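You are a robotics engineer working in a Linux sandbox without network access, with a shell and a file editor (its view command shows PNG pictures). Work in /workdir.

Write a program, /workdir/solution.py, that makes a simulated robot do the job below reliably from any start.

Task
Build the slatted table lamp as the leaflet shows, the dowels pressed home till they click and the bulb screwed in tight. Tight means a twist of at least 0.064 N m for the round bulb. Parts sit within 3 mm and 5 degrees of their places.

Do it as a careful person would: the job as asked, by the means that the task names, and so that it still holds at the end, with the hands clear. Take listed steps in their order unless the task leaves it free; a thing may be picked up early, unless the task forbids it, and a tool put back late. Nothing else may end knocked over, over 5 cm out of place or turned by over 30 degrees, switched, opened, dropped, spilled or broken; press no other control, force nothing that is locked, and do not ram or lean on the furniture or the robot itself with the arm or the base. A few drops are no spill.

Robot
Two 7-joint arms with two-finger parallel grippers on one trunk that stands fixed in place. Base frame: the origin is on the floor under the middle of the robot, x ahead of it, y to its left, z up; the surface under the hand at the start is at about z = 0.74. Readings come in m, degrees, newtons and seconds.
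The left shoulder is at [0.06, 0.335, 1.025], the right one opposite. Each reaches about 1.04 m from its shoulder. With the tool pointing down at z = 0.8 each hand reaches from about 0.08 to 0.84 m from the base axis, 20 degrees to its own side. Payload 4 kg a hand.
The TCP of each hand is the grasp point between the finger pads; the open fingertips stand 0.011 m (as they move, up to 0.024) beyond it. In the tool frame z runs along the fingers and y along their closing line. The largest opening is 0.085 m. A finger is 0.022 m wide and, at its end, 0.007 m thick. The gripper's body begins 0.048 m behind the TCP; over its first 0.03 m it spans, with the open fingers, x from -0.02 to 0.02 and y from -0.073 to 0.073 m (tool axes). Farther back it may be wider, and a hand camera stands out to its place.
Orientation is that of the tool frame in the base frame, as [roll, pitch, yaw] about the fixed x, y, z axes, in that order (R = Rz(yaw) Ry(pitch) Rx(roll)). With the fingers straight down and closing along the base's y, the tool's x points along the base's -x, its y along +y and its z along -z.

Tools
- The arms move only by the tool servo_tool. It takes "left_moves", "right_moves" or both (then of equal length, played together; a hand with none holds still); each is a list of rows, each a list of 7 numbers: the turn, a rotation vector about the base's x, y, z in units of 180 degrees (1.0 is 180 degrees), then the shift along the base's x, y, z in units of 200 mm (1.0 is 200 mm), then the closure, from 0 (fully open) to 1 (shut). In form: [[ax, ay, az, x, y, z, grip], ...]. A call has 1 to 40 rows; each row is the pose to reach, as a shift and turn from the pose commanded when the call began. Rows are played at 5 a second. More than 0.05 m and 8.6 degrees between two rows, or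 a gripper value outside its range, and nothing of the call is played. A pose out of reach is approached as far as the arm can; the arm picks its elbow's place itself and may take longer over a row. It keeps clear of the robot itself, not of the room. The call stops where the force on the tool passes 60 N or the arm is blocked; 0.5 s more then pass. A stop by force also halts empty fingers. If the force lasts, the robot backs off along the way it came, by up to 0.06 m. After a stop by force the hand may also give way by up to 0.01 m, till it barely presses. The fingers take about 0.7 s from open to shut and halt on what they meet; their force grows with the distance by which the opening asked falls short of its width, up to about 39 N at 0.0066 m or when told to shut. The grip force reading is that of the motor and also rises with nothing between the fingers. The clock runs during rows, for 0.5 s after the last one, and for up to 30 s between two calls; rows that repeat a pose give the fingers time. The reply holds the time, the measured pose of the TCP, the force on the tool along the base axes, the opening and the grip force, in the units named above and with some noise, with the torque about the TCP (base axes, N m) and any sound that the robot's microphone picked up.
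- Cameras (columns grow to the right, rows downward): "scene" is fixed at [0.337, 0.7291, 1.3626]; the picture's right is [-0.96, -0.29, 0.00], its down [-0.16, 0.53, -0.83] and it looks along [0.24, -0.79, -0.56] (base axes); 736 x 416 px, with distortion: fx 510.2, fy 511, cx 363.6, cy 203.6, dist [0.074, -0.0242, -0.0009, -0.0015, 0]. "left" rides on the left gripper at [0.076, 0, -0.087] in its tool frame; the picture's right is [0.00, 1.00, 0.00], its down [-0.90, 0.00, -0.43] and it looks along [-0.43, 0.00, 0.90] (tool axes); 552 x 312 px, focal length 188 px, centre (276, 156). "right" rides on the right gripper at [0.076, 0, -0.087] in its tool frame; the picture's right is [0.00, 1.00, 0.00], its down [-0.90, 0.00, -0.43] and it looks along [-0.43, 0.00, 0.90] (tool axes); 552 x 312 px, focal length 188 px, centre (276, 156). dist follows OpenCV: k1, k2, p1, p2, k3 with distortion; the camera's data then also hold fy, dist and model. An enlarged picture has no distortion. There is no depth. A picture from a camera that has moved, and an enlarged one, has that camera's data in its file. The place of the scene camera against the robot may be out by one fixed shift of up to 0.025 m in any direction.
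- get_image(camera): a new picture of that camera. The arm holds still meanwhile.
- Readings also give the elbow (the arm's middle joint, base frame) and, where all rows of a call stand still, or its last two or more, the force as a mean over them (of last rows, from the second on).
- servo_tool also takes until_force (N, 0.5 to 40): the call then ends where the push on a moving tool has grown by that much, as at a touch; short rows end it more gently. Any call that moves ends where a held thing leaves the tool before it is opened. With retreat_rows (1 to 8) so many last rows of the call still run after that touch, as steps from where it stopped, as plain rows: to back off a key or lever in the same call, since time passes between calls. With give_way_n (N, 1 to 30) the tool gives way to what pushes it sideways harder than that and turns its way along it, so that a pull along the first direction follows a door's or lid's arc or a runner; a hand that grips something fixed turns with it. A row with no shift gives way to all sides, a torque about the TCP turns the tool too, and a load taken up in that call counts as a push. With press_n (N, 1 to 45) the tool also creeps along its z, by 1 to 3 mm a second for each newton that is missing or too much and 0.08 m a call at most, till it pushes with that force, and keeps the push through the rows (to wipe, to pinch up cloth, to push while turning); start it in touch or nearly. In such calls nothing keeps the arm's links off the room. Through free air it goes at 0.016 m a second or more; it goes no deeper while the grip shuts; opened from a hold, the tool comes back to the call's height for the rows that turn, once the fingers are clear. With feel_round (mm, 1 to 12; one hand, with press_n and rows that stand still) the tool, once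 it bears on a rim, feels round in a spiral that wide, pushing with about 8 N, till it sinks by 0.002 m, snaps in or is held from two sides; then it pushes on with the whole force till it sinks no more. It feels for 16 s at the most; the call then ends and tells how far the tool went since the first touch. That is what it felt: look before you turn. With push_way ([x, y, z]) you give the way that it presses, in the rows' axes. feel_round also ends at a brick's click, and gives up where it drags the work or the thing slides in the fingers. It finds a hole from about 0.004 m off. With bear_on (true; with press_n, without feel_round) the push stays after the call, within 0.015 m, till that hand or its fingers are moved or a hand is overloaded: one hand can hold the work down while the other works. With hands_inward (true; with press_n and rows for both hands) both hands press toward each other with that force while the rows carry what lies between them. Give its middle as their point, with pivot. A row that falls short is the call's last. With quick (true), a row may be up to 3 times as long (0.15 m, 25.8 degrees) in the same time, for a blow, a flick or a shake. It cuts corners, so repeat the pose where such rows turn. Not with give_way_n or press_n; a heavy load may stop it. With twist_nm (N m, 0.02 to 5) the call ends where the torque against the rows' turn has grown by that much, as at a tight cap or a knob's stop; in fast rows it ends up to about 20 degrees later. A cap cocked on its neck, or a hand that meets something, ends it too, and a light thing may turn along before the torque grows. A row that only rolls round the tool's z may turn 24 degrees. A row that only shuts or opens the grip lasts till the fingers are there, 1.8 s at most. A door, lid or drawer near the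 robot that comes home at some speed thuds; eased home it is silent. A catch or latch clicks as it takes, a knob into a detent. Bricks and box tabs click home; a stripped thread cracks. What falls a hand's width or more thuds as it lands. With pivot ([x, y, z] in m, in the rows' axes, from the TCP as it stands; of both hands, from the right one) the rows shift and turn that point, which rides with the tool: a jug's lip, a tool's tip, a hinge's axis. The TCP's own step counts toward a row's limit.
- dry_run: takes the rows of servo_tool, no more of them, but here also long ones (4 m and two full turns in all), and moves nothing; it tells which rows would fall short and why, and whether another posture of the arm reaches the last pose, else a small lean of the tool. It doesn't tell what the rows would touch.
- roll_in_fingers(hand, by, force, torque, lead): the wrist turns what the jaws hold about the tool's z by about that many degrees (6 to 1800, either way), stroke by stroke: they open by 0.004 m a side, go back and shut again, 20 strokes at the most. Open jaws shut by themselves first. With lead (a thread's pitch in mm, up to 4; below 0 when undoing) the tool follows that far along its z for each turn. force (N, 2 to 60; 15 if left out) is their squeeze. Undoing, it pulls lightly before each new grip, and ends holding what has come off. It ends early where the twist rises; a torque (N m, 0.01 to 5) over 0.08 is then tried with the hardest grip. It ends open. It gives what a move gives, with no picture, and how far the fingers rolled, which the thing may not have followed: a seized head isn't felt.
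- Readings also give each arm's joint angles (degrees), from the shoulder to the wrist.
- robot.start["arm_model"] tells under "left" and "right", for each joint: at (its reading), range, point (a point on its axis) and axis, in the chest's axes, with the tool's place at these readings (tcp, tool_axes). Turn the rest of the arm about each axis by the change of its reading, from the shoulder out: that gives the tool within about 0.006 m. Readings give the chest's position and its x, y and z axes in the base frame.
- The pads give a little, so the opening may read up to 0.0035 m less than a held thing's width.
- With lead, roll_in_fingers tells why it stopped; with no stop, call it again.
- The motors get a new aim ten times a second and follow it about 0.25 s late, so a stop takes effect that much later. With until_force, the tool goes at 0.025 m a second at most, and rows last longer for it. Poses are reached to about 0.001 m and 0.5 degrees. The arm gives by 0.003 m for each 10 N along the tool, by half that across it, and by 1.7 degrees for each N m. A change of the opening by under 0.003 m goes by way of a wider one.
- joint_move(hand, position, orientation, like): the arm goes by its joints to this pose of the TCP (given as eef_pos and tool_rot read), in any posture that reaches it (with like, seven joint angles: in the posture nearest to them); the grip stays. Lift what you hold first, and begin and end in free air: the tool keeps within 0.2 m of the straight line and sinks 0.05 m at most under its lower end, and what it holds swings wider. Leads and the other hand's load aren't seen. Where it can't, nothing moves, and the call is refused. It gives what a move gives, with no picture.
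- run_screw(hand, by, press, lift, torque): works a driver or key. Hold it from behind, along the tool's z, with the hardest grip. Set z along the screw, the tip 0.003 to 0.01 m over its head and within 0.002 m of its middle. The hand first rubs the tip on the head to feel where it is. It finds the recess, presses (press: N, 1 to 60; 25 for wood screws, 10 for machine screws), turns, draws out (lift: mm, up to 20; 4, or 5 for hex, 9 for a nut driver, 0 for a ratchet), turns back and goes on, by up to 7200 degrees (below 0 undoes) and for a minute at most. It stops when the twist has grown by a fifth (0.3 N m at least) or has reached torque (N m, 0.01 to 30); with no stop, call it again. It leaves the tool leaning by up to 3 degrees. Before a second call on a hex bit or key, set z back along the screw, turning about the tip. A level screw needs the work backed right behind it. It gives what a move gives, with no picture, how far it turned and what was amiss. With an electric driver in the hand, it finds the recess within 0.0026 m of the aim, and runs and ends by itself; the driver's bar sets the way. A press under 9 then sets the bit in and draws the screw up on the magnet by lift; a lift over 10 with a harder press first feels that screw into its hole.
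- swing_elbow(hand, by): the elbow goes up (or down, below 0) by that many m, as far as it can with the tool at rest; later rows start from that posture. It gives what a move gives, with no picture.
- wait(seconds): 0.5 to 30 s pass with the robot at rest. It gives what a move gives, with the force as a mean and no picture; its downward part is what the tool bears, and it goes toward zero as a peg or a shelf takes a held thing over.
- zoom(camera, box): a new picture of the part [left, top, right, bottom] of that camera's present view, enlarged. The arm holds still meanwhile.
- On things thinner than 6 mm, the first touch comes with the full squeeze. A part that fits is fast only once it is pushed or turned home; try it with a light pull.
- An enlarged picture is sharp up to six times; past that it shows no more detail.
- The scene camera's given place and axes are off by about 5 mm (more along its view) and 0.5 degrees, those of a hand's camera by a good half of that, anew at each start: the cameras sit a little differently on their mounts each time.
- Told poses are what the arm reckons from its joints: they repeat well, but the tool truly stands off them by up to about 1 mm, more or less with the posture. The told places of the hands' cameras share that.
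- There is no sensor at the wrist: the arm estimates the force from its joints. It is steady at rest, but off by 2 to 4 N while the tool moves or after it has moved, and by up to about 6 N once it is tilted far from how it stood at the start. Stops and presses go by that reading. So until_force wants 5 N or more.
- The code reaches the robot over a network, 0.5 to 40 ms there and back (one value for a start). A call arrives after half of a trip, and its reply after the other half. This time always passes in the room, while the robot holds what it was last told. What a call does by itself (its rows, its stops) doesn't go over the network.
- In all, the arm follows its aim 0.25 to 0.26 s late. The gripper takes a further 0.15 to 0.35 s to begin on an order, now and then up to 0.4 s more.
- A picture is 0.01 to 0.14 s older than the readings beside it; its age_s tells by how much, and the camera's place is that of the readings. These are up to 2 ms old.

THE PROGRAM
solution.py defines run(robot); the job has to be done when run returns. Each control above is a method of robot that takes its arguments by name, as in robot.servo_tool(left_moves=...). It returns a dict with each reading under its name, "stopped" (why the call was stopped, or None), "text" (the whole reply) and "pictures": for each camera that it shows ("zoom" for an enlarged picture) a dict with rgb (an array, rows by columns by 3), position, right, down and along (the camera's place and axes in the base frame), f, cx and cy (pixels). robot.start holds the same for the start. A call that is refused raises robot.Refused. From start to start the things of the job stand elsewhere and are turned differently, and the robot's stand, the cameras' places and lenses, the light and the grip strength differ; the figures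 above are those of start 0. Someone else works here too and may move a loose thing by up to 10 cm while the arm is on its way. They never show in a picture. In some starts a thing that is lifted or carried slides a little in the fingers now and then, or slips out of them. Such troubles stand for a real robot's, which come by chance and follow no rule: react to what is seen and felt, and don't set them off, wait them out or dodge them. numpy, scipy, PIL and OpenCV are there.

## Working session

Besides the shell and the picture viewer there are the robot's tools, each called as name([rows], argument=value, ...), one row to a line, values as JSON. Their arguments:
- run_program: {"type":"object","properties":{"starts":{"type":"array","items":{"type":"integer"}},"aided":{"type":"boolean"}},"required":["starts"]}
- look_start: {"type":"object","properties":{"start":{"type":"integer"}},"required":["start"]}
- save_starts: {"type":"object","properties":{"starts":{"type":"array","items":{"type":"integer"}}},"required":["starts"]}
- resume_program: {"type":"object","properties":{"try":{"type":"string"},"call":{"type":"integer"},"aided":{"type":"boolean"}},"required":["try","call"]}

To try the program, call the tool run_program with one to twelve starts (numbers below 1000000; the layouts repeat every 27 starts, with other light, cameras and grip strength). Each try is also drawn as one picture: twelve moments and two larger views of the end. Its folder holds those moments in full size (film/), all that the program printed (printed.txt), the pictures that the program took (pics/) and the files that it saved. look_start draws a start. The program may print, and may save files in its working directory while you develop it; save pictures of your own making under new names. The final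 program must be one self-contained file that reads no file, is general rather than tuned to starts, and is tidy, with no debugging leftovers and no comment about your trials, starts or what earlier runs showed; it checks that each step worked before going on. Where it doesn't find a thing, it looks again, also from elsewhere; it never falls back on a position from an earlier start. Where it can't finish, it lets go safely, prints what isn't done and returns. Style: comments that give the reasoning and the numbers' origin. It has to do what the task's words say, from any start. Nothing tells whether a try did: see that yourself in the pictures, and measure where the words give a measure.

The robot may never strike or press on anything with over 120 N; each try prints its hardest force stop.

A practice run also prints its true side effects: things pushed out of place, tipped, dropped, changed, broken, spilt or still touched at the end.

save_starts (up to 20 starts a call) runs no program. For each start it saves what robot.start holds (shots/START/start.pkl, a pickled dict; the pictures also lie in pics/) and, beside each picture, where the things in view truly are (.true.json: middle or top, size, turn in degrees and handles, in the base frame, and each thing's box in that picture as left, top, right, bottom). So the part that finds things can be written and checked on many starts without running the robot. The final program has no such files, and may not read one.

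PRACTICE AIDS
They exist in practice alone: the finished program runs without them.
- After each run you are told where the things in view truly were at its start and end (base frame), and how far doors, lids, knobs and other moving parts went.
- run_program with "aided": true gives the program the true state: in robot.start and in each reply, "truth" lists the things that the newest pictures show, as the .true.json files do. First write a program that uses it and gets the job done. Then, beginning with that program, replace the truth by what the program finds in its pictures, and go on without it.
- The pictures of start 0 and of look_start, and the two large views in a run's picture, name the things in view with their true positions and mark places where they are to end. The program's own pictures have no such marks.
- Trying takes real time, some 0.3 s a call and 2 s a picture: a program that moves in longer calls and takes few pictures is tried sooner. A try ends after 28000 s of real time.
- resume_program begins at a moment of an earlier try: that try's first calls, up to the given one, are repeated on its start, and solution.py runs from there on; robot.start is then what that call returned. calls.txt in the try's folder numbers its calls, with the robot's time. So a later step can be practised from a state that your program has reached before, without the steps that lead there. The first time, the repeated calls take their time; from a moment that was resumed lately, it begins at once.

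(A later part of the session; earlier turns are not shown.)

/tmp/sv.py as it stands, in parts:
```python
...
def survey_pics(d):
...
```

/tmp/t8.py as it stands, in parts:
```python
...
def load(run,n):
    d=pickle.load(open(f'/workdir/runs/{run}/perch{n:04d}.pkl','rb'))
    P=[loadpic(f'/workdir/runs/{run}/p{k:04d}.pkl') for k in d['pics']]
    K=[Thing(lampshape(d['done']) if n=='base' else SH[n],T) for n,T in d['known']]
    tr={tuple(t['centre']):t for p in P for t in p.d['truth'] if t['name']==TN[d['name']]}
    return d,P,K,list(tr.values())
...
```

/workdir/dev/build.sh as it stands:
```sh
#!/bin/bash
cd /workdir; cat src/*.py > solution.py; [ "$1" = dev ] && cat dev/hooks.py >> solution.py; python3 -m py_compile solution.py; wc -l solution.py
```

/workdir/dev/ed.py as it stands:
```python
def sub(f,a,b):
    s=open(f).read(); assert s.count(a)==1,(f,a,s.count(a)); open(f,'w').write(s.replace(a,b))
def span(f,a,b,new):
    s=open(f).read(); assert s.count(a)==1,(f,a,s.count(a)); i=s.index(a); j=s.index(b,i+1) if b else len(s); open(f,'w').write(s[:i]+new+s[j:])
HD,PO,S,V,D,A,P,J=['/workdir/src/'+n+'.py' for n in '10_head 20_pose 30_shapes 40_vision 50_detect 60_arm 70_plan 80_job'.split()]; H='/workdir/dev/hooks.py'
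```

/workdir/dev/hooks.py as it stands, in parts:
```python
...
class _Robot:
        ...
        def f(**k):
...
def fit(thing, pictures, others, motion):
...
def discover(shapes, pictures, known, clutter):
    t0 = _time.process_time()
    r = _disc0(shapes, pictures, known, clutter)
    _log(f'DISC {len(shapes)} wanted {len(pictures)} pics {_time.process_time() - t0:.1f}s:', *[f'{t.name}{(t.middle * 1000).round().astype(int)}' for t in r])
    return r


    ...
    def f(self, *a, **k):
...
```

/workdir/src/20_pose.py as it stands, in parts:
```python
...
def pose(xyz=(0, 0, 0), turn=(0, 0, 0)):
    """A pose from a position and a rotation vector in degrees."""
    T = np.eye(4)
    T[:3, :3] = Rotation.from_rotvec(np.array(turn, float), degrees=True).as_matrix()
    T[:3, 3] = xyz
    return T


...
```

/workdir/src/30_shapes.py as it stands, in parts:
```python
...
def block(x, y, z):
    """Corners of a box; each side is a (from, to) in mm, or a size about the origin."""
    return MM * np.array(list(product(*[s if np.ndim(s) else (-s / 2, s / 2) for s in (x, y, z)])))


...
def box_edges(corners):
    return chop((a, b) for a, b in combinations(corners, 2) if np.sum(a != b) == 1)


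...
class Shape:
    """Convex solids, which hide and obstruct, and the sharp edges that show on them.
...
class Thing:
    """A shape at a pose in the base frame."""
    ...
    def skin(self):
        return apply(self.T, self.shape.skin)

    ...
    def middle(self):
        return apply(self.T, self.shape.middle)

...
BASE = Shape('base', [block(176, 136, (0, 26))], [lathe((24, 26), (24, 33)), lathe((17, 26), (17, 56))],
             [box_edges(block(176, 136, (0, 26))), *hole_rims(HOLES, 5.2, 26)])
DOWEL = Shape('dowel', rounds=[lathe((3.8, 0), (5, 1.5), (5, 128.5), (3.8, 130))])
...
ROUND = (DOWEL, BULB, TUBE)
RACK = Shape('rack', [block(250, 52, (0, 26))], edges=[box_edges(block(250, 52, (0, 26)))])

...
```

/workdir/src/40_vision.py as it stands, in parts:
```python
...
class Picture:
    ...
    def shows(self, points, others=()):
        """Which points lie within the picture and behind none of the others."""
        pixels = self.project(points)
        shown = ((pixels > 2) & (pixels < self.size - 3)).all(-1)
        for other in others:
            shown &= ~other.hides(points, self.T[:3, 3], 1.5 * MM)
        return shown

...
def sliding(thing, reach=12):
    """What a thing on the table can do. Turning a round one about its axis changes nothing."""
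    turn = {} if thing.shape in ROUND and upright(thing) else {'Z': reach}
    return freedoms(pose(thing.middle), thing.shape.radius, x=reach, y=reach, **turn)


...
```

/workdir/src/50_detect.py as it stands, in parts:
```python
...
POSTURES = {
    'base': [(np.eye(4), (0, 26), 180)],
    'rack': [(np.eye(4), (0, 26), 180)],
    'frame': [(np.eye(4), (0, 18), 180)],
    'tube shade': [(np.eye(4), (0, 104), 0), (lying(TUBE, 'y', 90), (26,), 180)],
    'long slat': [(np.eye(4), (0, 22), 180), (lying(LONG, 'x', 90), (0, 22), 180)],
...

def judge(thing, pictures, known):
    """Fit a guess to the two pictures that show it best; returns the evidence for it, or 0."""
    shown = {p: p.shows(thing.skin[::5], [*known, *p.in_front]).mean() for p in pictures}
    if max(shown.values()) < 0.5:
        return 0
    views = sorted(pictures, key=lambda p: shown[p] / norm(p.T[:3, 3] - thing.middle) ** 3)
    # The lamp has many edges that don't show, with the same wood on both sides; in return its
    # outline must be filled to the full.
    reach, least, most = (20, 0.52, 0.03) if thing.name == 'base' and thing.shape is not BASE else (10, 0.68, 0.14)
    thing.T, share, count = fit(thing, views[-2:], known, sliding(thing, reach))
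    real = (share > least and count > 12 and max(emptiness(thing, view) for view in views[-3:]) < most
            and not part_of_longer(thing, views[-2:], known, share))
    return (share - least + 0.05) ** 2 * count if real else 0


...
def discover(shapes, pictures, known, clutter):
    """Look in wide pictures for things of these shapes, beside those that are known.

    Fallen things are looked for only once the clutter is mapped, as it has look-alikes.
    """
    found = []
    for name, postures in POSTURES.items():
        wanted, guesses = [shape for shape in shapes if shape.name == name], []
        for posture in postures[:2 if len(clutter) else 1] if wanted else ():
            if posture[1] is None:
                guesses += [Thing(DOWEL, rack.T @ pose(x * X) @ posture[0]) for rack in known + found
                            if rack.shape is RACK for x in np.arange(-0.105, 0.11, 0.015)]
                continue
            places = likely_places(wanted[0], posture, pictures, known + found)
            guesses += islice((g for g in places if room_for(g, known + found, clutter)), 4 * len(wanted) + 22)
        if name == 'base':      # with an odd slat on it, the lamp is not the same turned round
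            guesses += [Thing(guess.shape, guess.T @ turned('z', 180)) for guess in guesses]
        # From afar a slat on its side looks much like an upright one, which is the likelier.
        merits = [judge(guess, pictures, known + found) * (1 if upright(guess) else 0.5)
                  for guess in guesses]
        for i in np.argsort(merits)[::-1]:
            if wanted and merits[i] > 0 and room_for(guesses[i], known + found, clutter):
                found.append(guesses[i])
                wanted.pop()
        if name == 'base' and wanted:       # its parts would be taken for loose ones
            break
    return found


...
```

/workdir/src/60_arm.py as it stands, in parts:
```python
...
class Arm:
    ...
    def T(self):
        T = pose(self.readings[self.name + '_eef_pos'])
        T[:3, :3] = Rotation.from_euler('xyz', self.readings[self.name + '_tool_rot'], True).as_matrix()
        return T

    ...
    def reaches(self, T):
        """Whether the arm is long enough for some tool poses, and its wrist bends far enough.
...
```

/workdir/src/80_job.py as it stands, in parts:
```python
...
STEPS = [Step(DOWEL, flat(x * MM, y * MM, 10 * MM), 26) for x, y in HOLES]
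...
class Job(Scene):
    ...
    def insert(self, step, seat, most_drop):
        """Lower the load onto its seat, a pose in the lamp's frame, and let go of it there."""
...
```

View /tmp/m.png

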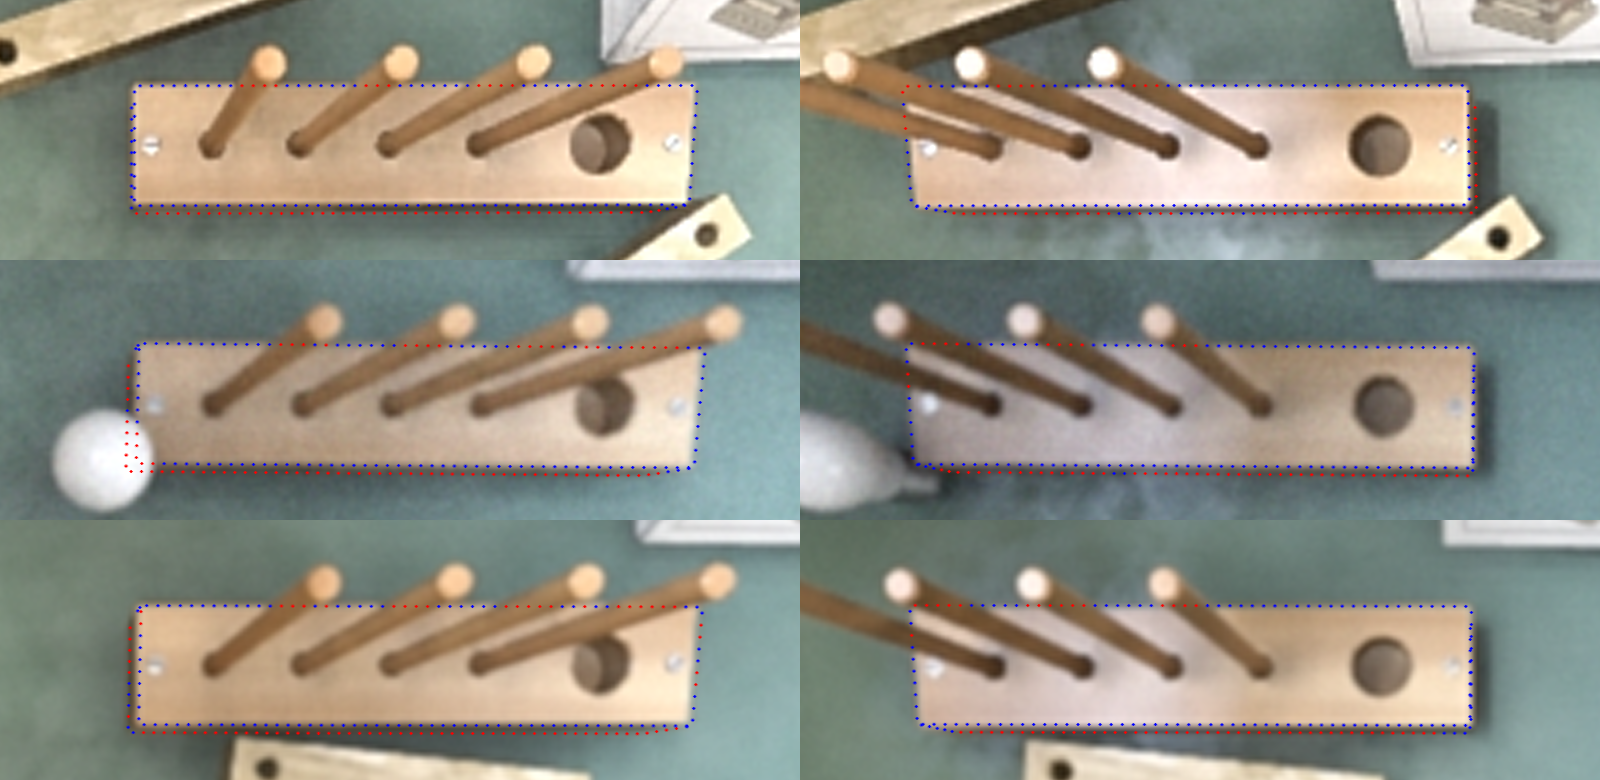

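```bash
cd /workdir && cat > /tmp/e2.py <<'E'
exec(open('/workdir/dev/ed.py').read())
sub(S,"RACK = Shape('rack', [block(250, 52, (0, 26))], edges=[box_edges(block(250, 52, (0, 26)))])",
"# The dowels' rack is seen from so steeply above that its foot is lost in its own shadow.\nRACK = Shape('rack', [block(250, 52, (0, 26))], edges=[box_edges(block(250, 52, (26,)))])")
sub(D,'''def judge(thing, pictures, known):''','''def dowels_in(rack):
    """Guesses of standing dowels all along a rack, closer together than a fit reaches."""
    return [Thing(DOWEL, rack.T @ pose(x * X) @ POSTURES['dowel'][0][0]) for x in np.arange(-0.105, 0.11, 0.015)]


def judge(thing, pictures, known):''')
sub(D,'''    return (share - least + 0.05) ** 2 * count if real else 0
''','''    if real and thing.shape is RACK:    # much else looks like a plain box, but holds no dowels
        count *= sum(judge(dowel, pictures, [*known, thing]) for dowel in dowels_in(thing))
    return (share - least + 0.05) ** 2 * count if real else 0
''')
sub(D,'''                guesses += [Thing(DOWEL, rack.T @ pose(x * X) @ posture[0]) for rack in known + found
                            if rack.shape is RACK for x in np.arange(-0.105, 0.11, 0.015)]
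''','''                guesses += [dowel for rack in known + found if rack.shape is RACK for dowel in dowels_in(rack)]
''')
E
python3 /tmp/e2.py; cat > /tmp/sv2.py <<'E'
import sys; sys.path.insert(0,'/tmp')
from sv import *
ds=sorted(glob.glob('/workdir/runs/01[4-9]_start*'))[int(sys.argv[1])::2]
for d in ds:
    try: P,T=survey_pics(d)
    except Exception as e: continue
    t0=time.time()
    F=discover([BASE,RACK]+[s.shape for s in STEPS],P,[],np.zeros((0,3)))
    miss=[t.name for t in T if not any(f.shape is t.shape and norm(f.middle-t.middle)<0.008 for f in F)]
    false=[(f.name,(f.middle*1000).round()) for f in F if f.shape is not RACK and not any(f.shape is t.shape and norm(f.middle-t.middle)<0.008 for t in T)]
    r=[f for f in F if f.shape is RACK]
    sh=0
    if r:
        g=r[0]; shown = {p: p.shows(g.skin[::5], p.in_front).mean() for p in P}
        views = sorted(P, key=lambda p: shown[p] / norm(p.T[:3, 3] - g.middle) ** 3); sh=fit(g,views[-2:],[],sliding(g,1)).share
    print(d[14:],len(T),'rack',[(f.middle[:2]*1000).round() for f in r],round(sh,2),'miss',miss,'false',false,round(time.time()-t0),flush=True)
E
(OMP_NUM_THREADS=1 python3 /tmp/sv2.py 0 > /tmp/o0.txt & OMP_NUM_THREADS=1 python3 /tmp/sv2.py 1 > /tmp/o1.txt; wait); cat /tmp/o0.txt /tmp/o1.txt | awk '{print}' | grep -v "miss \[\] false \[\]"; cat /tmp/o?.txt | grep -o "\] [01]\.[0-9]* miss" | sort | uniq -c | tr '\n' ' '; cat /tmp/o?.txt | wc -l
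```

```text
017_start164 16 rack [array([769., 340.])] 0.88 miss ['bulb'] false [] 13
017_start166 16 rack [array([769., 241.])] 0.83 miss ['short slat'] false [] 14
019_start191 16 rack [array([770., 337.])] 0.86 miss ['dowel', 'bulb'] false [] 13
015_start111 16 rack [array([770., 339.])] 0.85 miss ['dowel', 'dowel'] false [] 11
015_start115 16 rack [array([770., 190.])] 0.87 miss ['long slat', 'long slat'] false [] 17
017_start165 16 rack [array([771., 340.])] 0.88 miss ['dowel'] false [] 16
018_start191 16 rack [array([771., 338.])] 0.88 miss ['bulb'] false [] 10
      2 ] 0.82 miss       2 ] 0.83 miss       1 ] 0.84 miss       4 ] 0.85 miss       8 ] 0.86 miss       6 ] 0.87 miss      23 ] 0.88 miss      12 ] 0.89 miss      13 ] 0.9 miss       1 ] 0.91 miss 107
```

```bash
cd /workdir && cat > /tmp/au.py <<'E'
import re,glob,pickle,numpy as np,collections,sys
cal=[];lam=[];ncal=[];C=collections.Counter();ph=[]
for d in sorted(glob.glob('runs/01[4-9]_start*')+glob.glob('runs/02*_start*')):
    try: st=pickle.load(open(d+'/state0.pkl','rb')); L=open(d+'/log.txt').read().splitlines()
    except Exception: print('no state',d); continue
    if st['missing']: print(d,'missing at step 0',st['missing'])
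    c=[float(re.search(r'share ([\d.]+)',l)[1]) for l in L if ' CAL ' in l]; cal+=c
    if len(c)>2: print(d,c)
    ncal.append((sum('DISC 1 wanted 1 pics' in l for l in L[:[i for i,l in enumerate(L) if 'DISC 17' in l][0]]),d[5:]))
    by={}
    for l in L:
        m=re.search(r'FIT measure_lamp base share ([\d.]+) n (\d+)',l)
        if m and int(m[2])>=40: by.setdefault(l.split()[0],[]).append(float(m[1]))
        if '> lose base' in l: C[d[5:]]+=1
    lam+=[(max(v),d[5:],k) for k,v in by.items()]
print('cal',np.percentile(cal,[0,2,10,50])); print('base tries',sorted(ncal)[-8:]); print('lamp',np.percentile([x[0] for x in lam],[0,.5,2,10,50]),sorted(lam)[:12]); print('lost base',C)
E
python3 /tmp/au.py; cat runs/016_*/printed.txt runs/019_*/printed.txt runs/014_*/printed.txt | grep -v "^calls" | sort | uniq -c | sort -rn
```

```text
runs/014_start84 missing at step 0 ['bulb']
runs/019_start194 missing at step 0 ['dowel', 'dowel', 'dowel', 'dowel']
cal [0.89 0.89 0.91 0.98]
base tries [(11, '017_start165'), (11, '018_start165'), (11, '018_start172'), (11, '018_start174'), (11, '019_start138'), (11, '019_start192'), (11, '019_start199'), (13, '014_start84')]
lamp [0.32    0.68385 0.75    0.84    0.96   ] [(0.32, '014_start88', '660'), (0.39, '015_start118', '221'), (0.55, '015_start114', '273'), (0.56, '015_start114', '290'), (0.57, '015_start114', '280'), (0.58, '015_start114', '292'), (0.59, '015_start114', '285'), (0.6, '015_start114', '271'), (0.6, '015_start114', '278'), (0.65, '014_start85', '412'), (0.66, '014_start85', '410'), (0.69, '014_start82', '485')]
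lost base Counter({'014_start87': 114, '017_start170': 114, '014_start89': 102, '014_start86': 10, '015_start118': 7, '014_start88': 5, '015_start114': 2, '016_start136': 1, '016_start146': 1, '017_start171': 1, '018_start171': 1})
     36 Trying again: the dowel does not enter.
     27 The lamp is built.
     20 Trying again: the short slat does not enter.
     14 Trying again: the short slat slipped out of the fingers.
     13 Trying again: the long slat slipped out of the fingers.
     12 Trying again: the dowel lies otherwise than planned for.
      9 Trying again: the dowel slipped out of the fingers.
      6 Trying again: the long slat is not where it was.
      4 Trying again: the bulb slipped out of the fingers.
      3 Trying again: the tube shade slipped out of the fingers.
      3 Trying again: the right arm fell short of a pose.
      3 Trying again: the frame slipped out of the fingers.
      2 Trying again: the short slat is not where it was.
      2 Trying again: the base slipped out of the fingers.
      2 Trying again: the base is not where it was.
      2 Trying again: something has been moved.
      1 Trying again: the tube shade is not where it was.
      1 Trying again: the short slat lies otherwise than planned for.
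      1 Trying again: the long slat does not enter.
      1 Trying again: the lamp has been moved.
      1 Stopped: no tube shade was found. Not fitted: tube shade, long slat, long slat, short slat, short slat, long slat, long slat, short slat, short slat, frame.
      1 Stopped: no dowel was found. Not fitted: dowel, dowel, dowel, dowel, bulb, tube shade, long slat, long slat, short slat, short slat, long slat, long slat, short slat, short slat, frame.
      1 Stopped, because there is no way to grip the dowel. Not fitted: dowel, bulb, tube shade, long slat, long slat, short slat, short slat, long slat, long slat, short slat, short slat, frame.
      1 Stopped, because no dowel was found. Not fitted: dowel, bulb, tube shade, long slat, long slat, short slat, short slat, long slat, long slat, short slat, short slat, frame.
      1 Stopped, because no base was found. Not fitted: frame.
      1 Stopped, because a step kept failing. Not fitted: short slat, long slat, long slat, short slat, short slat, frame.
      1 Stopped, because a step kept failing. Not fitted: long slat, short slat, short slat, long slat, long slat, short slat, short slat, frame.
      1 Stopped, because a step kept failing. Not fitted: dowel, dowel, dowel, bulb, tube shade, long slat, long slat, short slat, short slat, long slat, long slat, short slat, short slat, frame.
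      1 Stopped, because a step kept failing. Not fitted: dowel, dowel, bulb, tube shade, long slat, long slat, short slat, short slat, long slat, long slat, short slat, short slat, frame.
```

```bash
cd /workdir && bash dev/build.sh dev
```

```text
2092 solution.py
```

run_program(starts=[194,201,202,216,217,218,219,220,221,222,223,224], aided=true)

```text
start 194: the program ran to its end; ended at 1146 s after 526 calls; force stops 0; side effects: none; picture: runs/020_start194/film.png
truly, at the start (base frame, m): lamp base middle [0.648, -0.108, 0.768], turned 48.0 degrees; tube shade middle [0.43, 0.046, 0.792], turned -66.0 degrees; long slat middle [0.692, 0.106, 0.751], turned -55.0 degrees; long slat middle [0.531, 0.271, 0.751], turned -97.0 degrees; short slat middle [0.444, -0.135, 0.751], turned -110.0 degrees; short slat middle [0.504, -0.275, 0.751], turned 91.0 degrees; long slat middle [0.333, 0.165, 0.751], turned -109.0 degrees; long slat middle [0.831, 0.309, 0.751], turned 107.0 degrees; short slat middle [0.423, -0.463, 0.751], turned 101.0 degrees; short slat middle [0.601, -0.407, 0.751], turned 85.0 degrees; lamp frame middle [0.765, -0.45, 0.749], turned 175.0 degrees; beech dowel middle [0.77, 0.28, 0.811], turned 180.0 degrees; beech dowel middle [0.77, 0.24, 0.811], turned 180.0 degrees; beech dowel middle [0.77, 0.2, 0.811], turned 180.0 degrees; beech dowel middle [0.77, 0.16, 0.811], turned 180.0 degrees; round bulb middle [0.604, 0.246, 0.776], turned 14.0 degrees
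truly, at the end (base frame, m): lamp base middle [0.539, -0.02, 0.768], turned 45.0 degrees; tube shade middle [0.538, -0.02, 0.818], turned -66.0 degrees; long slat middle [0.571, -0.052, 0.777], turned -135.0 degrees; long slat middle [0.571, -0.052, 0.821], turned -135.0 degrees; short slat middle [0.585, 0.027, 0.799], turned -45.0 degrees; short slat middle [0.492, -0.067, 0.799], turned 135.0 degrees; long slat middle [0.506, 0.013, 0.777], turned -135.0 degrees; long slat middle [0.506, 0.012, 0.821], turned -135.0 degrees; short slat middle [0.585, 0.027, 0.843], turned -44.0 degrees; short slat middle [0.493, -0.067, 0.843], turned 135.0 degrees; lamp frame middle [0.538, -0.02, 0.863], turned -134.0 degrees; beech dowel middle [0.552, 0.059, 0.815], turned 149.0 degrees; beech dowel middle [0.618, -0.005, 0.815], turned 150.0 degrees; beech dowel middle [0.46, -0.035, 0.815], turned 135.0 degrees; beech dowel middle [0.525, -0.099, 0.815], turned 136.0 degrees; round bulb middle [0.539, -0.02, 0.811], turned 169.0 degrees
Trying again: the long slat slipped out of the fingers.
The lamp is built.
calls 526 pics 126 t 1146 real 1004 cpu 40

start 201: the program ran to its end; ended at 941 s after 439 calls; force stops 0; side effects: none; picture: runs/020_start201/film.png
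truly, at the start (base frame, m): lamp base middle [0.598, 0.06, 0.768], turned 5.0 degrees; tube shade middle [0.417, 0.1, 0.792], turned 100.0 degrees; long slat middle [0.521, 0.282, 0.751], turned -87.0 degrees; long slat middle [0.611, 0.275, 0.751], turned 116.0 degrees; short slat middle [0.466, -0.155, 0.751], turned 30.0 degrees; short slat middle [0.608, -0.172, 0.751], turned 166.0 degrees; long slat middle [0.41, 0.224, 0.751], turned 52.0 degrees; long slat middle [0.709, 0.313, 0.751], turned -77.0 degrees; short slat middle [0.44, -0.321, 0.751], turned 39.0 degrees; short slat middle [0.585, -0.346, 0.751], turned -142.0 degrees; lamp frame middle [0.784, -0.383, 0.749], turned 18.0 degrees; beech dowel middle [0.77, 0.33, 0.811], turned 180.0 degrees; beech dowel middle [0.77, 0.29, 0.811], turned 180.0 degrees; beech dowel middle [0.77, 0.25, 0.811], turned 180.0 degrees; beech dowel middle [0.77, 0.21, 0.811], turned 180.0 degrees; round bulb middle [0.768, 0.064, 0.776], turned -19.0 degrees
truly, at the end (base frame, m): lamp base middle [0.56, 0.021, 0.768], turned 0.0 degrees; tube shade middle [0.559, 0.02, 0.818], turned 115.0 degrees; long slat middle [0.56, -0.025, 0.821], turned 0.0 degrees; long slat middle [0.559, 0.067, 0.777], turned -179.0 degrees; short slat middle [0.626, 0.021, 0.799], turned 90.0 degrees; short slat middle [0.494, 0.021, 0.799], turned -90.0 degrees; long slat middle [0.559, -0.026, 0.777], turned 0.0 degrees; long slat middle [0.56, 0.067, 0.821], turned -180.0 degrees; short slat middle [0.494, 0.02, 0.843], turned 90.0 degrees; lamp frame middle [0.559, 0.021, 0.863], turned 0.0 degrees; beech dowel middle [0.625, 0.067, 0.815], turned 150.0 degrees; beech dowel middle [0.626, -0.025, 0.815], turned 150.0 degrees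; beech dowel middle [0.493, 0.066, 0.815], turned 150.0 degrees; round bulb middle [0.56, 0.021, 0.811], turned 150.0 degrees; regulator knob middle [0.63, 0.45, 0.752], turned 180.0 degrees; quick coupler middle [0.725, 0.515, 0.778], turned 180.0 degrees
The lamp is built.
calls 439 pics 111 t 940 real 828 cpu 40

start 202: the program ran to its end; ended at 960 s after 453 calls; force stops 0; side effects: none; picture: runs/020_start202/film.png
truly, at the start (base frame, m): lamp base middle [0.448, -0.051, 0.768], turned -14.0 degrees; tube shade middle [0.616, 0.108, 0.792], turned -36.0 degrees; long slat middle [0.646, 0.251, 0.751], turned -85.0 degrees; long slat middle [0.482, 0.376, 0.751], turned 154.0 degrees; short slat middle [0.5, -0.241, 0.751], turned 52.0 degrees; short slat middle [0.753, -0.384, 0.751], turned 106.0 degrees; long slat middle [0.463, 0.201, 0.751], turned 108.0 degrees; long slat middle [0.708, -0.012, 0.751], turned -105.0 degrees; short slat middle [0.629, -0.38, 0.751], turned -2.0 degrees; short slat middle [0.622, -0.12, 0.751], turned 104.0 degrees; lamp frame middle [0.737, -0.21, 0.749], turned 84.0 degrees; beech dowel middle [0.77, 0.33, 0.811], turned 180.0 degrees; beech dowel middle [0.77, 0.29, 0.811], turned 180.0 degrees; beech dowel middle [0.77, 0.25, 0.811], turned 180.0 degrees; beech dowel middle [0.77, 0.21, 0.811], turned 180.0 degrees; round bulb middle [0.616, 0.39, 0.776], turned 122.0 degrees
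truly, at the end (base frame, m): lamp base middle [0.448, -0.051, 0.768], turned -13.0 degrees; tube shade middle [0.447, -0.051, 0.818], turned -49.0 degrees; long slat middle [0.437, -0.095, 0.821], turned -14.0 degrees; long slat middle [0.459, -0.006, 0.821], turned 166.0 degrees; short slat middle [0.512, -0.067, 0.799], turned 76.0 degrees; short slat middle [0.513, -0.066, 0.843], turned 76.0 degrees; long slat middle [0.438, -0.096, 0.777], turned 167.0 degrees; long slat middle [0.459, -0.006, 0.777], turned 167.0 degrees; short slat middle [0.384, -0.035, 0.843], turned 76.0 degrees; short slat middle [0.384, -0.035, 0.799], turned 77.0 degrees; lamp frame middle [0.449, -0.051, 0.863], turned 166.0 degrees; beech dowel middle [0.523, -0.022, 0.815], turned 136.0 degrees; beech dowel middle [0.502, -0.111, 0.815], turned 135.0 degrees; beech dowel middle [0.395, 0.009, 0.815], turned 136.0 degrees; beech dowel middle [0.373, -0.08, 0.815], turned 121.0 degrees; round bulb middle [0.448, -0.051, 0.811], turned -96.0 degrees
Trying again: the short slat slipped out of the fingers.
The lamp is built.
calls 453 pics 110 t 960 real 865 cpu 34

start 216: the program ran to its end; ended at 1149 s after 544 calls; force stops 0; side effects: none; picture: runs/020_start216/film.png
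truly, at the start (base frame, m): lamp base middle [0.7, -0.104, 0.768], turned 177.0 degrees; tube shade middle [0.639, 0.061, 0.792], turned 121.0 degrees; long slat middle [0.372, 0.142, 0.751], turned -164.0 degrees; long slat middle [0.561, 0.246, 0.751], turned -60.0 degrees; short slat middle [0.348, -0.256, 0.751], turned 94.0 degrees; short slat middle [0.549, -0.208, 0.751], turned -91.0 degrees; long slat middle [0.405, -0.028, 0.751], turned -40.0 degrees; long slat middle [0.683, 0.197, 0.751], turned 103.0 degrees; short slat middle [0.473, -0.238, 0.751], turned 114.0 degrees; short slat middle [0.42, -0.38, 0.751], turned 166.0 degrees; lamp frame middle [0.721, -0.312, 0.749], turned 91.0 degrees; beech dowel middle [0.77, 0.33, 0.811], turned 180.0 degrees; beech dowel middle [0.77, 0.29, 0.811], turned 180.0 degrees; beech dowel middle [0.77, 0.25, 0.811], turned 180.0 degrees; beech dowel middle [0.77, 0.21, 0.811], turned 180.0 degrees; round bulb middle [0.731, 0.05, 0.776], turned -82.0 degrees
truly, at the end (base frame, m): lamp base middle [0.48, 0.0, 0.768], turned -180.0 degrees; tube shade middle [0.479, 0.0, 0.818], turned 106.0 degrees; long slat middle [0.48, -0.046, 0.777], turned -180.0 degrees; long slat middle [0.48, 0.046, 0.777], turned 0.0 degrees; short slat middle [0.414, -0.001, 0.843], turned 90.0 degrees; short slat middle [0.414, 0.0, 0.799], turned -90.0 degrees; long slat middle [0.48, 0.046, 0.821], turned 0.0 degrees; long slat middle [0.48, -0.046, 0.821], turned -180.0 degrees; short slat middle [0.546, 0.0, 0.799], turned 90.0 degrees; short slat middle [0.546, 0.001, 0.843], turned -90.0 degrees; lamp frame middle [0.48, 0.001, 0.863], turned -180.0 degrees; beech dowel middle [0.546, 0.046, 0.815], turned 150.0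 degrees; beech dowel middle [0.546, -0.046, 0.815], turned 135.0 degrees; beech dowel middle [0.414, 0.046, 0.815], turned 135.0 degrees; beech dowel middle [0.414, -0.046, 0.815], turned 133.0 degrees; round bulb middle [0.48, 0.0, 0.811], turned 72.0 degrees
Trying again: the long slat slipped out of the fingers.
Trying again: the long slat slipped out of the fingers.
Trying again: the hand met something on its way to the short slat.
Trying again: something has been moved.
Trying again: the short slat slipped out of the fingers.
The lamp is built.
calls 544 pics 132 t 1149 real 1085 cpu 44

start 217: the program ran to its end; ended at 1082 s after 506 calls; force stops 0; side effects: none; picture: runs/020_start217/film.png
truly, at the start (base frame, m): lamp base middle [0.573, -0.073, 0.768], turned -6.0 degrees; tube shade middle [0.766, -0.158, 0.792], turned -164.0 degrees; long slat middle [0.577, 0.037, 0.751], turned -3.0 degrees; long slat middle [0.585, 0.177, 0.751], turned -93.0 degrees; short slat middle [0.362, -0.222, 0.751], turned 93.0 degrees; short slat middle [0.515, -0.355, 0.751], turned -30.0 degrees; long slat middle [0.67, 0.179, 0.751], turned -90.0 degrees; long slat middle [0.332, 0.117, 0.751], turned -123.0 degrees; short slat middle [0.536, -0.534, 0.751], turned 28.0 degrees; short slat middle [0.498, -0.204, 0.751], turned -6.0 degrees; lamp frame middle [0.733, -0.451, 0.749], turned -97.0 degrees; beech dowel middle [0.77, 0.23, 0.811], turned 180.0 degrees; beech dowel middle [0.77, 0.19, 0.811], turned 180.0 degrees; beech dowel middle [0.77, 0.15, 0.811], turned 180.0 degrees; beech dowel middle [0.77, 0.11, 0.811], turned 180.0 degrees; round bulb middle [0.741, 0.284, 0.776], turned 172.0 degrees
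truly, at the end (base frame, m): lamp base middle [0.5, -0.019, 0.768], turned 0.0 degrees; tube shade middle [0.499, -0.019, 0.818], turned -118.0 degrees; long slat middle [0.501, 0.027, 0.821], turned 0.0 degrees; long slat middle [0.5, -0.065, 0.777], turned 180.0 degrees; short slat middle [0.434, -0.018, 0.843], turned 90.0 degrees; long slat middle [0.5, -0.065, 0.821], turned 0.0 degrees; long slat middle [0.5, 0.027, 0.777], turned 180.0 degrees; short slat middle [0.434, -0.019, 0.799], turned 90.0 degrees; lamp frame middle [0.501, -0.019, 0.863], turned 0.0 degrees; beech dowel middle [0.566, 0.027, 0.815], turned 150.0 degrees; beech dowel middle [0.566, -0.065, 0.815], turned 135.0 degrees; beech dowel middle [0.434, -0.065, 0.815], turned 134.0 degrees; round bulb middle [0.5, -0.019, 0.811], turned -35.0 degrees; regulator bonnet middle [0.63, 0.435, 0.777], turned 180.0 degrees
Trying again: something has been moved.
Trying again: something has been moved.
Trying again: the long slat slipped out of the fingers.
The lamp is built.
calls 506 pics 124 t 1082 real 951 cpu 39

start 218: the program ran to its end; ended at 988 s after 464 calls; force stops 0; side effects: none; picture: runs/020_start218/film.png
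truly, at the start (base frame, m): lamp base middle [0.45, 0.009, 0.768], turned 79.0 degrees; tube shade middle [0.556, 0.2, 0.792], turned 75.0 degrees; long slat middle [0.405, 0.378, 0.751], turned 98.0 degrees; long slat middle [0.532, 0.37, 0.751], turned -105.0 degrees; short slat middle [0.555, -0.161, 0.751], turned -5.0 degrees; short slat middle [0.626, -0.008, 0.751], turned 2.0 degrees; long slat middle [0.618, 0.298, 0.751], turned -91.0 degrees; long slat middle [0.687, 0.362, 0.751], turned -83.0 degrees; short slat middle [0.397, -0.186, 0.751], turned 67.0 degrees; short slat middle [0.726, -0.363, 0.751], turned -80.0 degrees; lamp frame middle [0.742, -0.159, 0.749], turned -97.0 degrees; beech dowel middle [0.77, 0.43, 0.811], turned 180.0 degrees; beech dowel middle [0.77, 0.39, 0.811], turned 180.0 degrees; beech dowel middle [0.77, 0.35, 0.811], turned 180.0 degrees; beech dowel middle [0.77, 0.31, 0.811], turned 180.0 degrees; round bulb middle [0.68, 0.062, 0.776], turned 29.0 degrees
truly, at the end (base frame, m): lamp base middle [0.45, 0.009, 0.768], turned 79.0 degrees; tube shade middle [0.45, 0.008, 0.818], turned 49.0 degrees; long slat middle [0.495, 0.0, 0.821], turned 79.0 degrees; long slat middle [0.405, 0.018, 0.777], turned -101.0 degrees; short slat middle [0.463, 0.074, 0.799], turned -11.0 degrees; short slat middle [0.437, -0.056, 0.799], turned -11.0 degrees; long slat middle [0.495, 0.0, 0.777], turned -101.0 degrees; long slat middle [0.405, 0.018, 0.821], turned -101.0 degrees; short slat middle [0.437, -0.056, 0.843], turned -11.0 degrees; short slat middle [0.463, 0.074, 0.843], turned 169.0 degrees; lamp frame middle [0.45, 0.009, 0.863], turned -101.0 degrees; beech dowel middle [0.418, 0.083, 0.815], turned 124.0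 degrees; beech dowel middle [0.508, 0.065, 0.815], turned 98.0 degrees; beech dowel middle [0.392, -0.047, 0.815], turned 109.0 degrees; beech dowel middle [0.482, -0.065, 0.815], turned 139.0 degrees; round bulb middle [0.45, 0.009, 0.811], turned -159.0 degrees
Trying again: the long slat slipped out of the fingers.
Trying again: the long slat is not where it was.
The lamp is built.
calls 464 pics 122 t 988 real 859 cpu 37

start 219: the program ran to its end; ended at 1135 s after 511 calls; force stops 0; side effects: none; picture: runs/020_start219/film.png
truly, at the start (base frame, m): lamp base middle [0.6, 0.05, 0.768], turned -90.0 degrees; tube shade middle [0.398, 0.027, 0.792], turned 18.0 degrees; long slat middle [0.395, 0.167, 0.751], turned 79.0 degrees; long slat middle [0.491, 0.363, 0.751], turned 22.0 degrees; short slat middle [0.744, 0.093, 0.751], turned -160.0 degrees; short slat middle [0.48, -0.142, 0.751], turned 167.0 degrees; long slat middle [0.608, 0.261, 0.751], turned -86.0 degrees; long slat middle [0.708, 0.335, 0.751], turned 92.0 degrees; short slat middle [0.526, -0.246, 0.751], turned -7.0 degrees; short slat middle [0.647, -0.381, 0.751], turned -91.0 degrees; lamp frame middle [0.7, -0.135, 0.749], turned 1.0 degrees; beech dowel middle [0.77, 0.43, 0.811], turned 180.0 degrees; beech dowel middle [0.77, 0.39, 0.811], turned 180.0 degrees; beech dowel middle [0.77, 0.35, 0.811], turned 180.0 degrees; beech dowel middle [0.77, 0.31, 0.811], turned 180.0 degrees; round bulb middle [0.478, 0.047, 0.776], turned -121.0 degrees
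truly, at the end (base frame, m): lamp base middle [0.44, -0.1, 0.768], turned -150.0 degrees; tube shade middle [0.439, -0.101, 0.818], turned 8.0 degrees; long slat middle [0.463, -0.14, 0.777], turned 30.0 degrees; long slat middle [0.463, -0.14, 0.821], turned -150.0 degrees; short slat middle [0.497, -0.067, 0.843], turned 120.0 degrees; short slat middle [0.497, -0.067, 0.799], turned -60.0 degrees; long slat middle [0.417, -0.06, 0.777], turned -150.0 degrees; long slat middle [0.417, -0.061, 0.821], turned 30.0 degrees; short slat middle [0.383, -0.134, 0.799], turned 120.0 degrees; short slat middle [0.384, -0.134, 0.843], turned -60.0 degrees; lamp frame middle [0.44, -0.101, 0.863], turned 30.0 degrees; beech dowel middle [0.474, -0.028, 0.815], turned 120.0 degrees; beech dowel middle [0.52, -0.107, 0.815], turned 120.0 degrees; beech dowel middle [0.36, -0.094, 0.815], turned 94.0 degrees; beech dowel middle [0.406, -0.174, 0.815], turned 119.0 degrees; round bulb middle [0.44, -0.1, 0.811], turned 47.0 degrees
Trying again: the long slat slipped out of the fingers.
The lamp is built.
calls 511 pics 128 t 1135 real 978 cpu 44

start 220: the program ran to its end; ended at 1077 s after 496 calls; force stops 0; side effects: none; picture: runs/020_start220/film.png
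truly, at the start (base frame, m): lamp base middle [0.621, -0.06, 0.768], turned -79.0 degrees; tube shade middle [0.431, -0.074, 0.792], turned -152.0 degrees; long slat middle [0.654, 0.103, 0.751], turned -2.0 degrees; long slat middle [0.412, 0.092, 0.751], turned 66.0 degrees; short slat middle [0.791, 0.022, 0.751], turned -96.0 degrees; short slat middle [0.768, -0.156, 0.751], turned 54.0 degrees; long slat middle [0.633, 0.22, 0.751], turned 98.0 degrees; long slat middle [0.695, 0.301, 0.751], turned -87.0 degrees; short slat middle [0.334, -0.221, 0.751], turned -118.0 degrees; short slat middle [0.552, -0.32, 0.751], turned 80.0 degrees; lamp frame middle [0.819, -0.386, 0.749], turned 162.0 degrees; beech dowel middle [0.77, 0.33, 0.811], turned -180.0 degrees; beech dowel middle [0.77, 0.29, 0.811], turned -180.0 degrees; beech dowel middle [0.77, 0.25, 0.811], turned -180.0 degrees; beech dowel middle [0.77, 0.21, 0.811], turned -180.0 degrees; round bulb middle [0.512, 0.28, 0.776], turned 44.0 degrees
truly, at the end (base frame, m): lamp base middle [0.56, -0.02, 0.768], turned -75.0 degrees; tube shade middle [0.559, -0.02, 0.818], turned -153.0 degrees; long slat middle [0.604, -0.009, 0.821], turned -76.0 degrees; long slat middle [0.515, -0.032, 0.777], turned 105.0 degrees; short slat middle [0.576, -0.084, 0.843], turned 15.0 degrees; short slat middle [0.543, 0.043, 0.799], turned 15.0 degrees; long slat middle [0.604, -0.009, 0.777], turned 104.0 degrees; long slat middle [0.515, -0.032, 0.821], turned -75.0 degrees; short slat middle [0.543, 0.044, 0.843], turned -165.0 degrees; short slat middle [0.576, -0.084, 0.799], turned 14.0 degrees; lamp frame middle [0.56, -0.02, 0.863], turned 105.0 degrees; beech dowel middle [0.621, -0.073, 0.815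], turned 150.0 degrees; beech dowel middle [0.532, -0.096, 0.815], turned 134.0 degrees; beech dowel middle [0.588, 0.055, 0.815], turned 149.0 degrees; beech dowel middle [0.499, 0.032, 0.815], turned 135.0 degrees; round bulb middle [0.56, -0.02, 0.811], turned -162.0 degrees
The lamp is built.
calls 496 pics 121 t 1077 real 972 cpu 42

start 221: the program ran to its end; ended at 1127 s after 519 calls; force stops 0; side effects: none; picture: runs/020_start221/film.png
truly, at the start (base frame, m): lamp base middle [0.648, -0.108, 0.768], turned 48.0 degrees; tube shade middle [0.43, 0.046, 0.792], turned -66.0 degrees; long slat middle [0.692, 0.106, 0.751], turned -55.0 degrees; long slat middle [0.531, 0.271, 0.751], turned -97.0 degrees; short slat middle [0.444, -0.135, 0.751], turned -110.0 degrees; short slat middle [0.504, -0.275, 0.751], turned 91.0 degrees; long slat middle [0.333, 0.165, 0.751], turned -109.0 degrees; long slat middle [0.831, 0.309, 0.751], turned 107.0 degrees; short slat middle [0.423, -0.463, 0.751], turned 101.0 degrees; short slat middle [0.601, -0.407, 0.751], turned 85.0 degrees; lamp frame middle [0.765, -0.45, 0.749], turned 175.0 degrees; beech dowel middle [0.77, 0.28, 0.811], turned 180.0 degrees; beech dowel middle [0.77, 0.24, 0.811], turned 180.0 degrees; beech dowel middle [0.77, 0.2, 0.811], turned 180.0 degrees; beech dowel middle [0.77, 0.16, 0.811], turned 180.0 degrees; round bulb middle [0.604, 0.246, 0.776], turned 14.0 degrees
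truly, at the end (base frame, m): lamp base middle [0.541, -0.02, 0.768], turned 45.0 degrees; tube shade middle [0.54, -0.021, 0.818], turned -66.0 degrees; long slat middle [0.574, -0.053, 0.777], turned -135.0 degrees; long slat middle [0.573, -0.053, 0.821], turned -135.0 degrees; short slat middle [0.588, 0.026, 0.799], turned -45.0 degrees; short slat middle [0.494, -0.067, 0.799], turned 135.0 degrees; long slat middle [0.509, 0.012, 0.777], turned -135.0 degrees; long slat middle [0.508, 0.012, 0.821], turned -135.0 degrees; short slat middle [0.587, 0.026, 0.843], turned -45.0 degrees; short slat middle [0.494, -0.067, 0.843], turned 135.0 degrees; lamp frame middle [0.54, -0.021, 0.863], turned -135.0 degrees; beech dowel middle [0.555, 0.059, 0.815], turned 150.0 degrees; beech dowel middle [0.62, -0.006, 0.815], turned 149.0 degrees; beech dowel middle [0.461, -0.034, 0.815], turned 135.0 degrees; round bulb middle [0.541, -0.02, 0.811], turned 169.0 degrees; regulator bonnet middle [0.63, 0.485, 0.777], turned 180.0 degrees
The lamp is built.
calls 519 pics 122 t 1128 real 1060 cpu 39

start 222: the program ran to its end; ended at 1221 s after 561 calls; force stops 0; side effects: none; picture: runs/020_start222/film.png
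truly, at the start (base frame, m): lamp base middle [0.6, -0.1, 0.768], turned -90.0 degrees; tube shade middle [0.734, -0.09, 0.792], turned 124.0 degrees; long slat middle [0.476, 0.195, 0.751], turned -60.0 degrees; long slat middle [0.695, 0.099, 0.751], turned 88.0 degrees; short slat middle [0.401, -0.181, 0.751], turned 154.0 degrees; short slat middle [0.695, -0.345, 0.751], turned -7.0 degrees; long slat middle [0.422, -0.044, 0.751], turned -74.0 degrees; long slat middle [0.66, 0.281, 0.751], turned -103.0 degrees; short slat middle [0.415, -0.307, 0.751], turned -108.0 degrees; short slat middle [0.605, -0.526, 0.751], turned 152.0 degrees; lamp frame middle [0.873, -0.419, 0.749], turned -52.0 degrees; beech dowel middle [0.77, 0.28, 0.811], turned 180.0 degrees; beech dowel middle [0.77, 0.24, 0.811], turned 180.0 degrees; beech dowel middle [0.77, 0.2, 0.811], turned 180.0 degrees; beech dowel middle [0.77, 0.16, 0.811], turned 180.0 degrees; round bulb middle [0.594, 0.079, 0.776], turned -141.0 degrees
truly, at the end (base frame, m): lamp base middle [0.482, -0.021, 0.768], turned -90.0 degrees; tube shade middle [0.481, -0.022, 0.818], turned 154.0 degrees; long slat middle [0.528, -0.021, 0.777], turned -90.0 degrees; long slat middle [0.436, -0.021, 0.777], turned 90.0 degrees; short slat middle [0.482, -0.087, 0.799], turned 180.0 degrees; short slat middle [0.482, -0.088, 0.843], turned 0.0 degrees; long slat middle [0.436, -0.021, 0.821], turned -90.0 degrees; long slat middle [0.528, -0.021, 0.821], turned -90.0 degrees; short slat middle [0.482, 0.045, 0.799], turned 180.0 degrees; short slat middle [0.482, 0.044, 0.843], turned -180.0 degrees; lamp frame middle [0.482, -0.022, 0.863], turned -90.0 degrees; beech dowel middle [0.436, 0.045,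 0.815], turned 134.0 degrees; beech dowel middle [0.528, 0.044, 0.815], turned 148.0 degrees; round bulb middle [0.482, -0.021, 0.811], turned 28.0 degrees; regulator bonnet middle [0.63, 0.485, 0.777], turned 180.0 degrees; regulator knob middle [0.63, 0.4, 0.752], turned 180.0 degrees
The lamp is built.
calls 561 pics 118 t 1221 real 1134 cpu 40

start 223: the program ran to its end; ended at 1014 s after 478 calls; force stops 0; side effects: none; picture: runs/020_start223/film.png
truly, at the start (base frame, m): lamp base middle [0.526, -0.106, 0.768], turned 26.0 degrees; tube shade middle [0.587, 0.06, 0.792], turned 87.0 degrees; long slat middle [0.455, 0.081, 0.751], turned 132.0 degrees; long slat middle [0.559, 0.237, 0.751], turned -85.0 degrees; short slat middle [0.646, -0.309, 0.751], turned -78.0 degrees; short slat middle [0.586, -0.461, 0.751], turned -96.0 degrees; long slat middle [0.665, 0.24, 0.751], turned -87.0 degrees; long slat middle [0.726, -0.043, 0.751], turned -105.0 degrees; short slat middle [0.744, -0.206, 0.751], turned 90.0 degrees; short slat middle [0.436, -0.475, 0.751], turned -153.0 degrees; lamp frame middle [0.766, -0.431, 0.749], turned -90.0 degrees; beech dowel middle [0.77, 0.28, 0.811], turned -180.0 degrees; beech dowel middle [0.77, 0.24, 0.811], turned -180.0 degrees; beech dowel middle [0.77, 0.2, 0.811], turned -180.0 degrees; beech dowel middle [0.77, 0.16, 0.811], turned -180.0 degrees; round bulb middle [0.692, 0.092, 0.776], turned -68.0 degrees
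truly, at the end (base frame, m): lamp base middle [0.479, -0.101, 0.768], turned 0.0 degrees; tube shade middle [0.478, -0.101, 0.818], turned 73.0 degrees; long slat middle [0.48, -0.147, 0.777], turned 0.0 degrees; long slat middle [0.48, -0.147, 0.821], turned 0.0 degrees; short slat middle [0.413, -0.101, 0.799], turned -90.0 degrees; short slat middle [0.546, -0.1, 0.843], turned -90.0 degrees; long slat middle [0.48, -0.055, 0.821], turned 0.0 degrees; long slat middle [0.479, -0.055, 0.777], turned -180.0 degrees; short slat middle [0.545, -0.101, 0.799], turned 90.0 degrees; short slat middle [0.414, -0.101, 0.843], turned -90.0 degrees; lamp frame middle [0.48, -0.101, 0.863], turned 0.0 degrees; beech dowel middle [0.413, -0.055, 0.815], turned 136.0 degrees; beech dowel middle [0.414, -0.147, 0.815], turned 120.0 degrees; round bulb middle [0.479, -0.101, 0.811], turned 102.0 degrees; regulator bonnet middle [0.63, 0.485, 0.777], turned 180.0 degrees; regulator knob middle [0.63, 0.4, 0.752], turned -180.0 degrees
Trying again: the hand met something on its way to the long slat.
Trying again: something has been moved.
The lamp is built.
calls 478 pics 115 t 1014 real 933 cpu 35

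start 224: the program ran to its end; ended at 1100 s after 511 calls; force stops 0; side effects: none; picture: runs/020_start224/film.png
truly, at the start (base frame, m): lamp base middle [0.623, -0.073, 0.768], turned 86.0 degrees; tube shade middle [0.419, 0.016, 0.792], turned -31.0 degrees; long slat middle [0.775, 0.358, 0.751], turned -178.0 degrees; long slat middle [0.62, 0.224, 0.751], turned -87.0 degrees; short slat middle [0.525, -0.239, 0.751], turned 161.0 degrees; short slat middle [0.434, -0.06, 0.751], turned 6.0 degrees; long slat middle [0.446, 0.11, 0.751], turned -172.0 degrees; long slat middle [0.709, 0.204, 0.751], turned -75.0 degrees; short slat middle [0.405, -0.35, 0.751], turned -175.0 degrees; short slat middle [0.552, -0.51, 0.751], turned 64.0 degrees; lamp frame middle [0.783, -0.451, 0.749], turned 10.0 degrees; beech dowel middle [0.77, 0.28, 0.811], turned 180.0 degrees; beech dowel middle [0.77, 0.24, 0.811], turned 180.0 degrees; beech dowel middle [0.77, 0.2, 0.811], turned 180.0 degrees; beech dowel middle [0.77, 0.16, 0.811], turned 180.0 degrees; round bulb middle [0.768, -0.201, 0.776], turned -143.0 degrees
truly, at the end (base frame, m): lamp base middle [0.52, -0.06, 0.768], turned 60.0 degrees; tube shade middle [0.519, -0.06, 0.818], turned -46.0 degrees; long slat middle [0.48, -0.037, 0.821], turned 60.0 degrees; long slat middle [0.48, -0.037, 0.777], turned -120.0 degrees; short slat middle [0.487, -0.117, 0.799], turned 150.0 degrees; short slat middle [0.487, -0.117, 0.843], turned -30.0 degrees; long slat middle [0.559, -0.083, 0.777], turned -120.0 degrees; short slat middle [0.552, -0.002, 0.799], turned 150.0 degrees; short slat middle [0.552, -0.003, 0.843], turned -30.0 degrees; lamp frame middle [0.52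, -0.06, 0.863], turned 60.0 degrees; beech dowel middle [0.512, 0.02, 0.815], turned 133.0 degrees; beech dowel middle [0.592, -0.025, 0.815], turned 135.0 degrees; beech dowel middle [0.447, -0.094, 0.815], turned 135.0 degrees; beech dowel middle [0.527, -0.14, 0.815], turned 133.0 degrees; round bulb middle [0.52, -0.06, 0.811], turned 71.0 degrees; regulator bonnet middle [0.63, 0.485, 0.777], turned 180.0 degrees
Trying again: the short slat slipped out of the fingers.
The lamp is built.
calls 511 pics 130 t 1100 real 985 cpu 40
```

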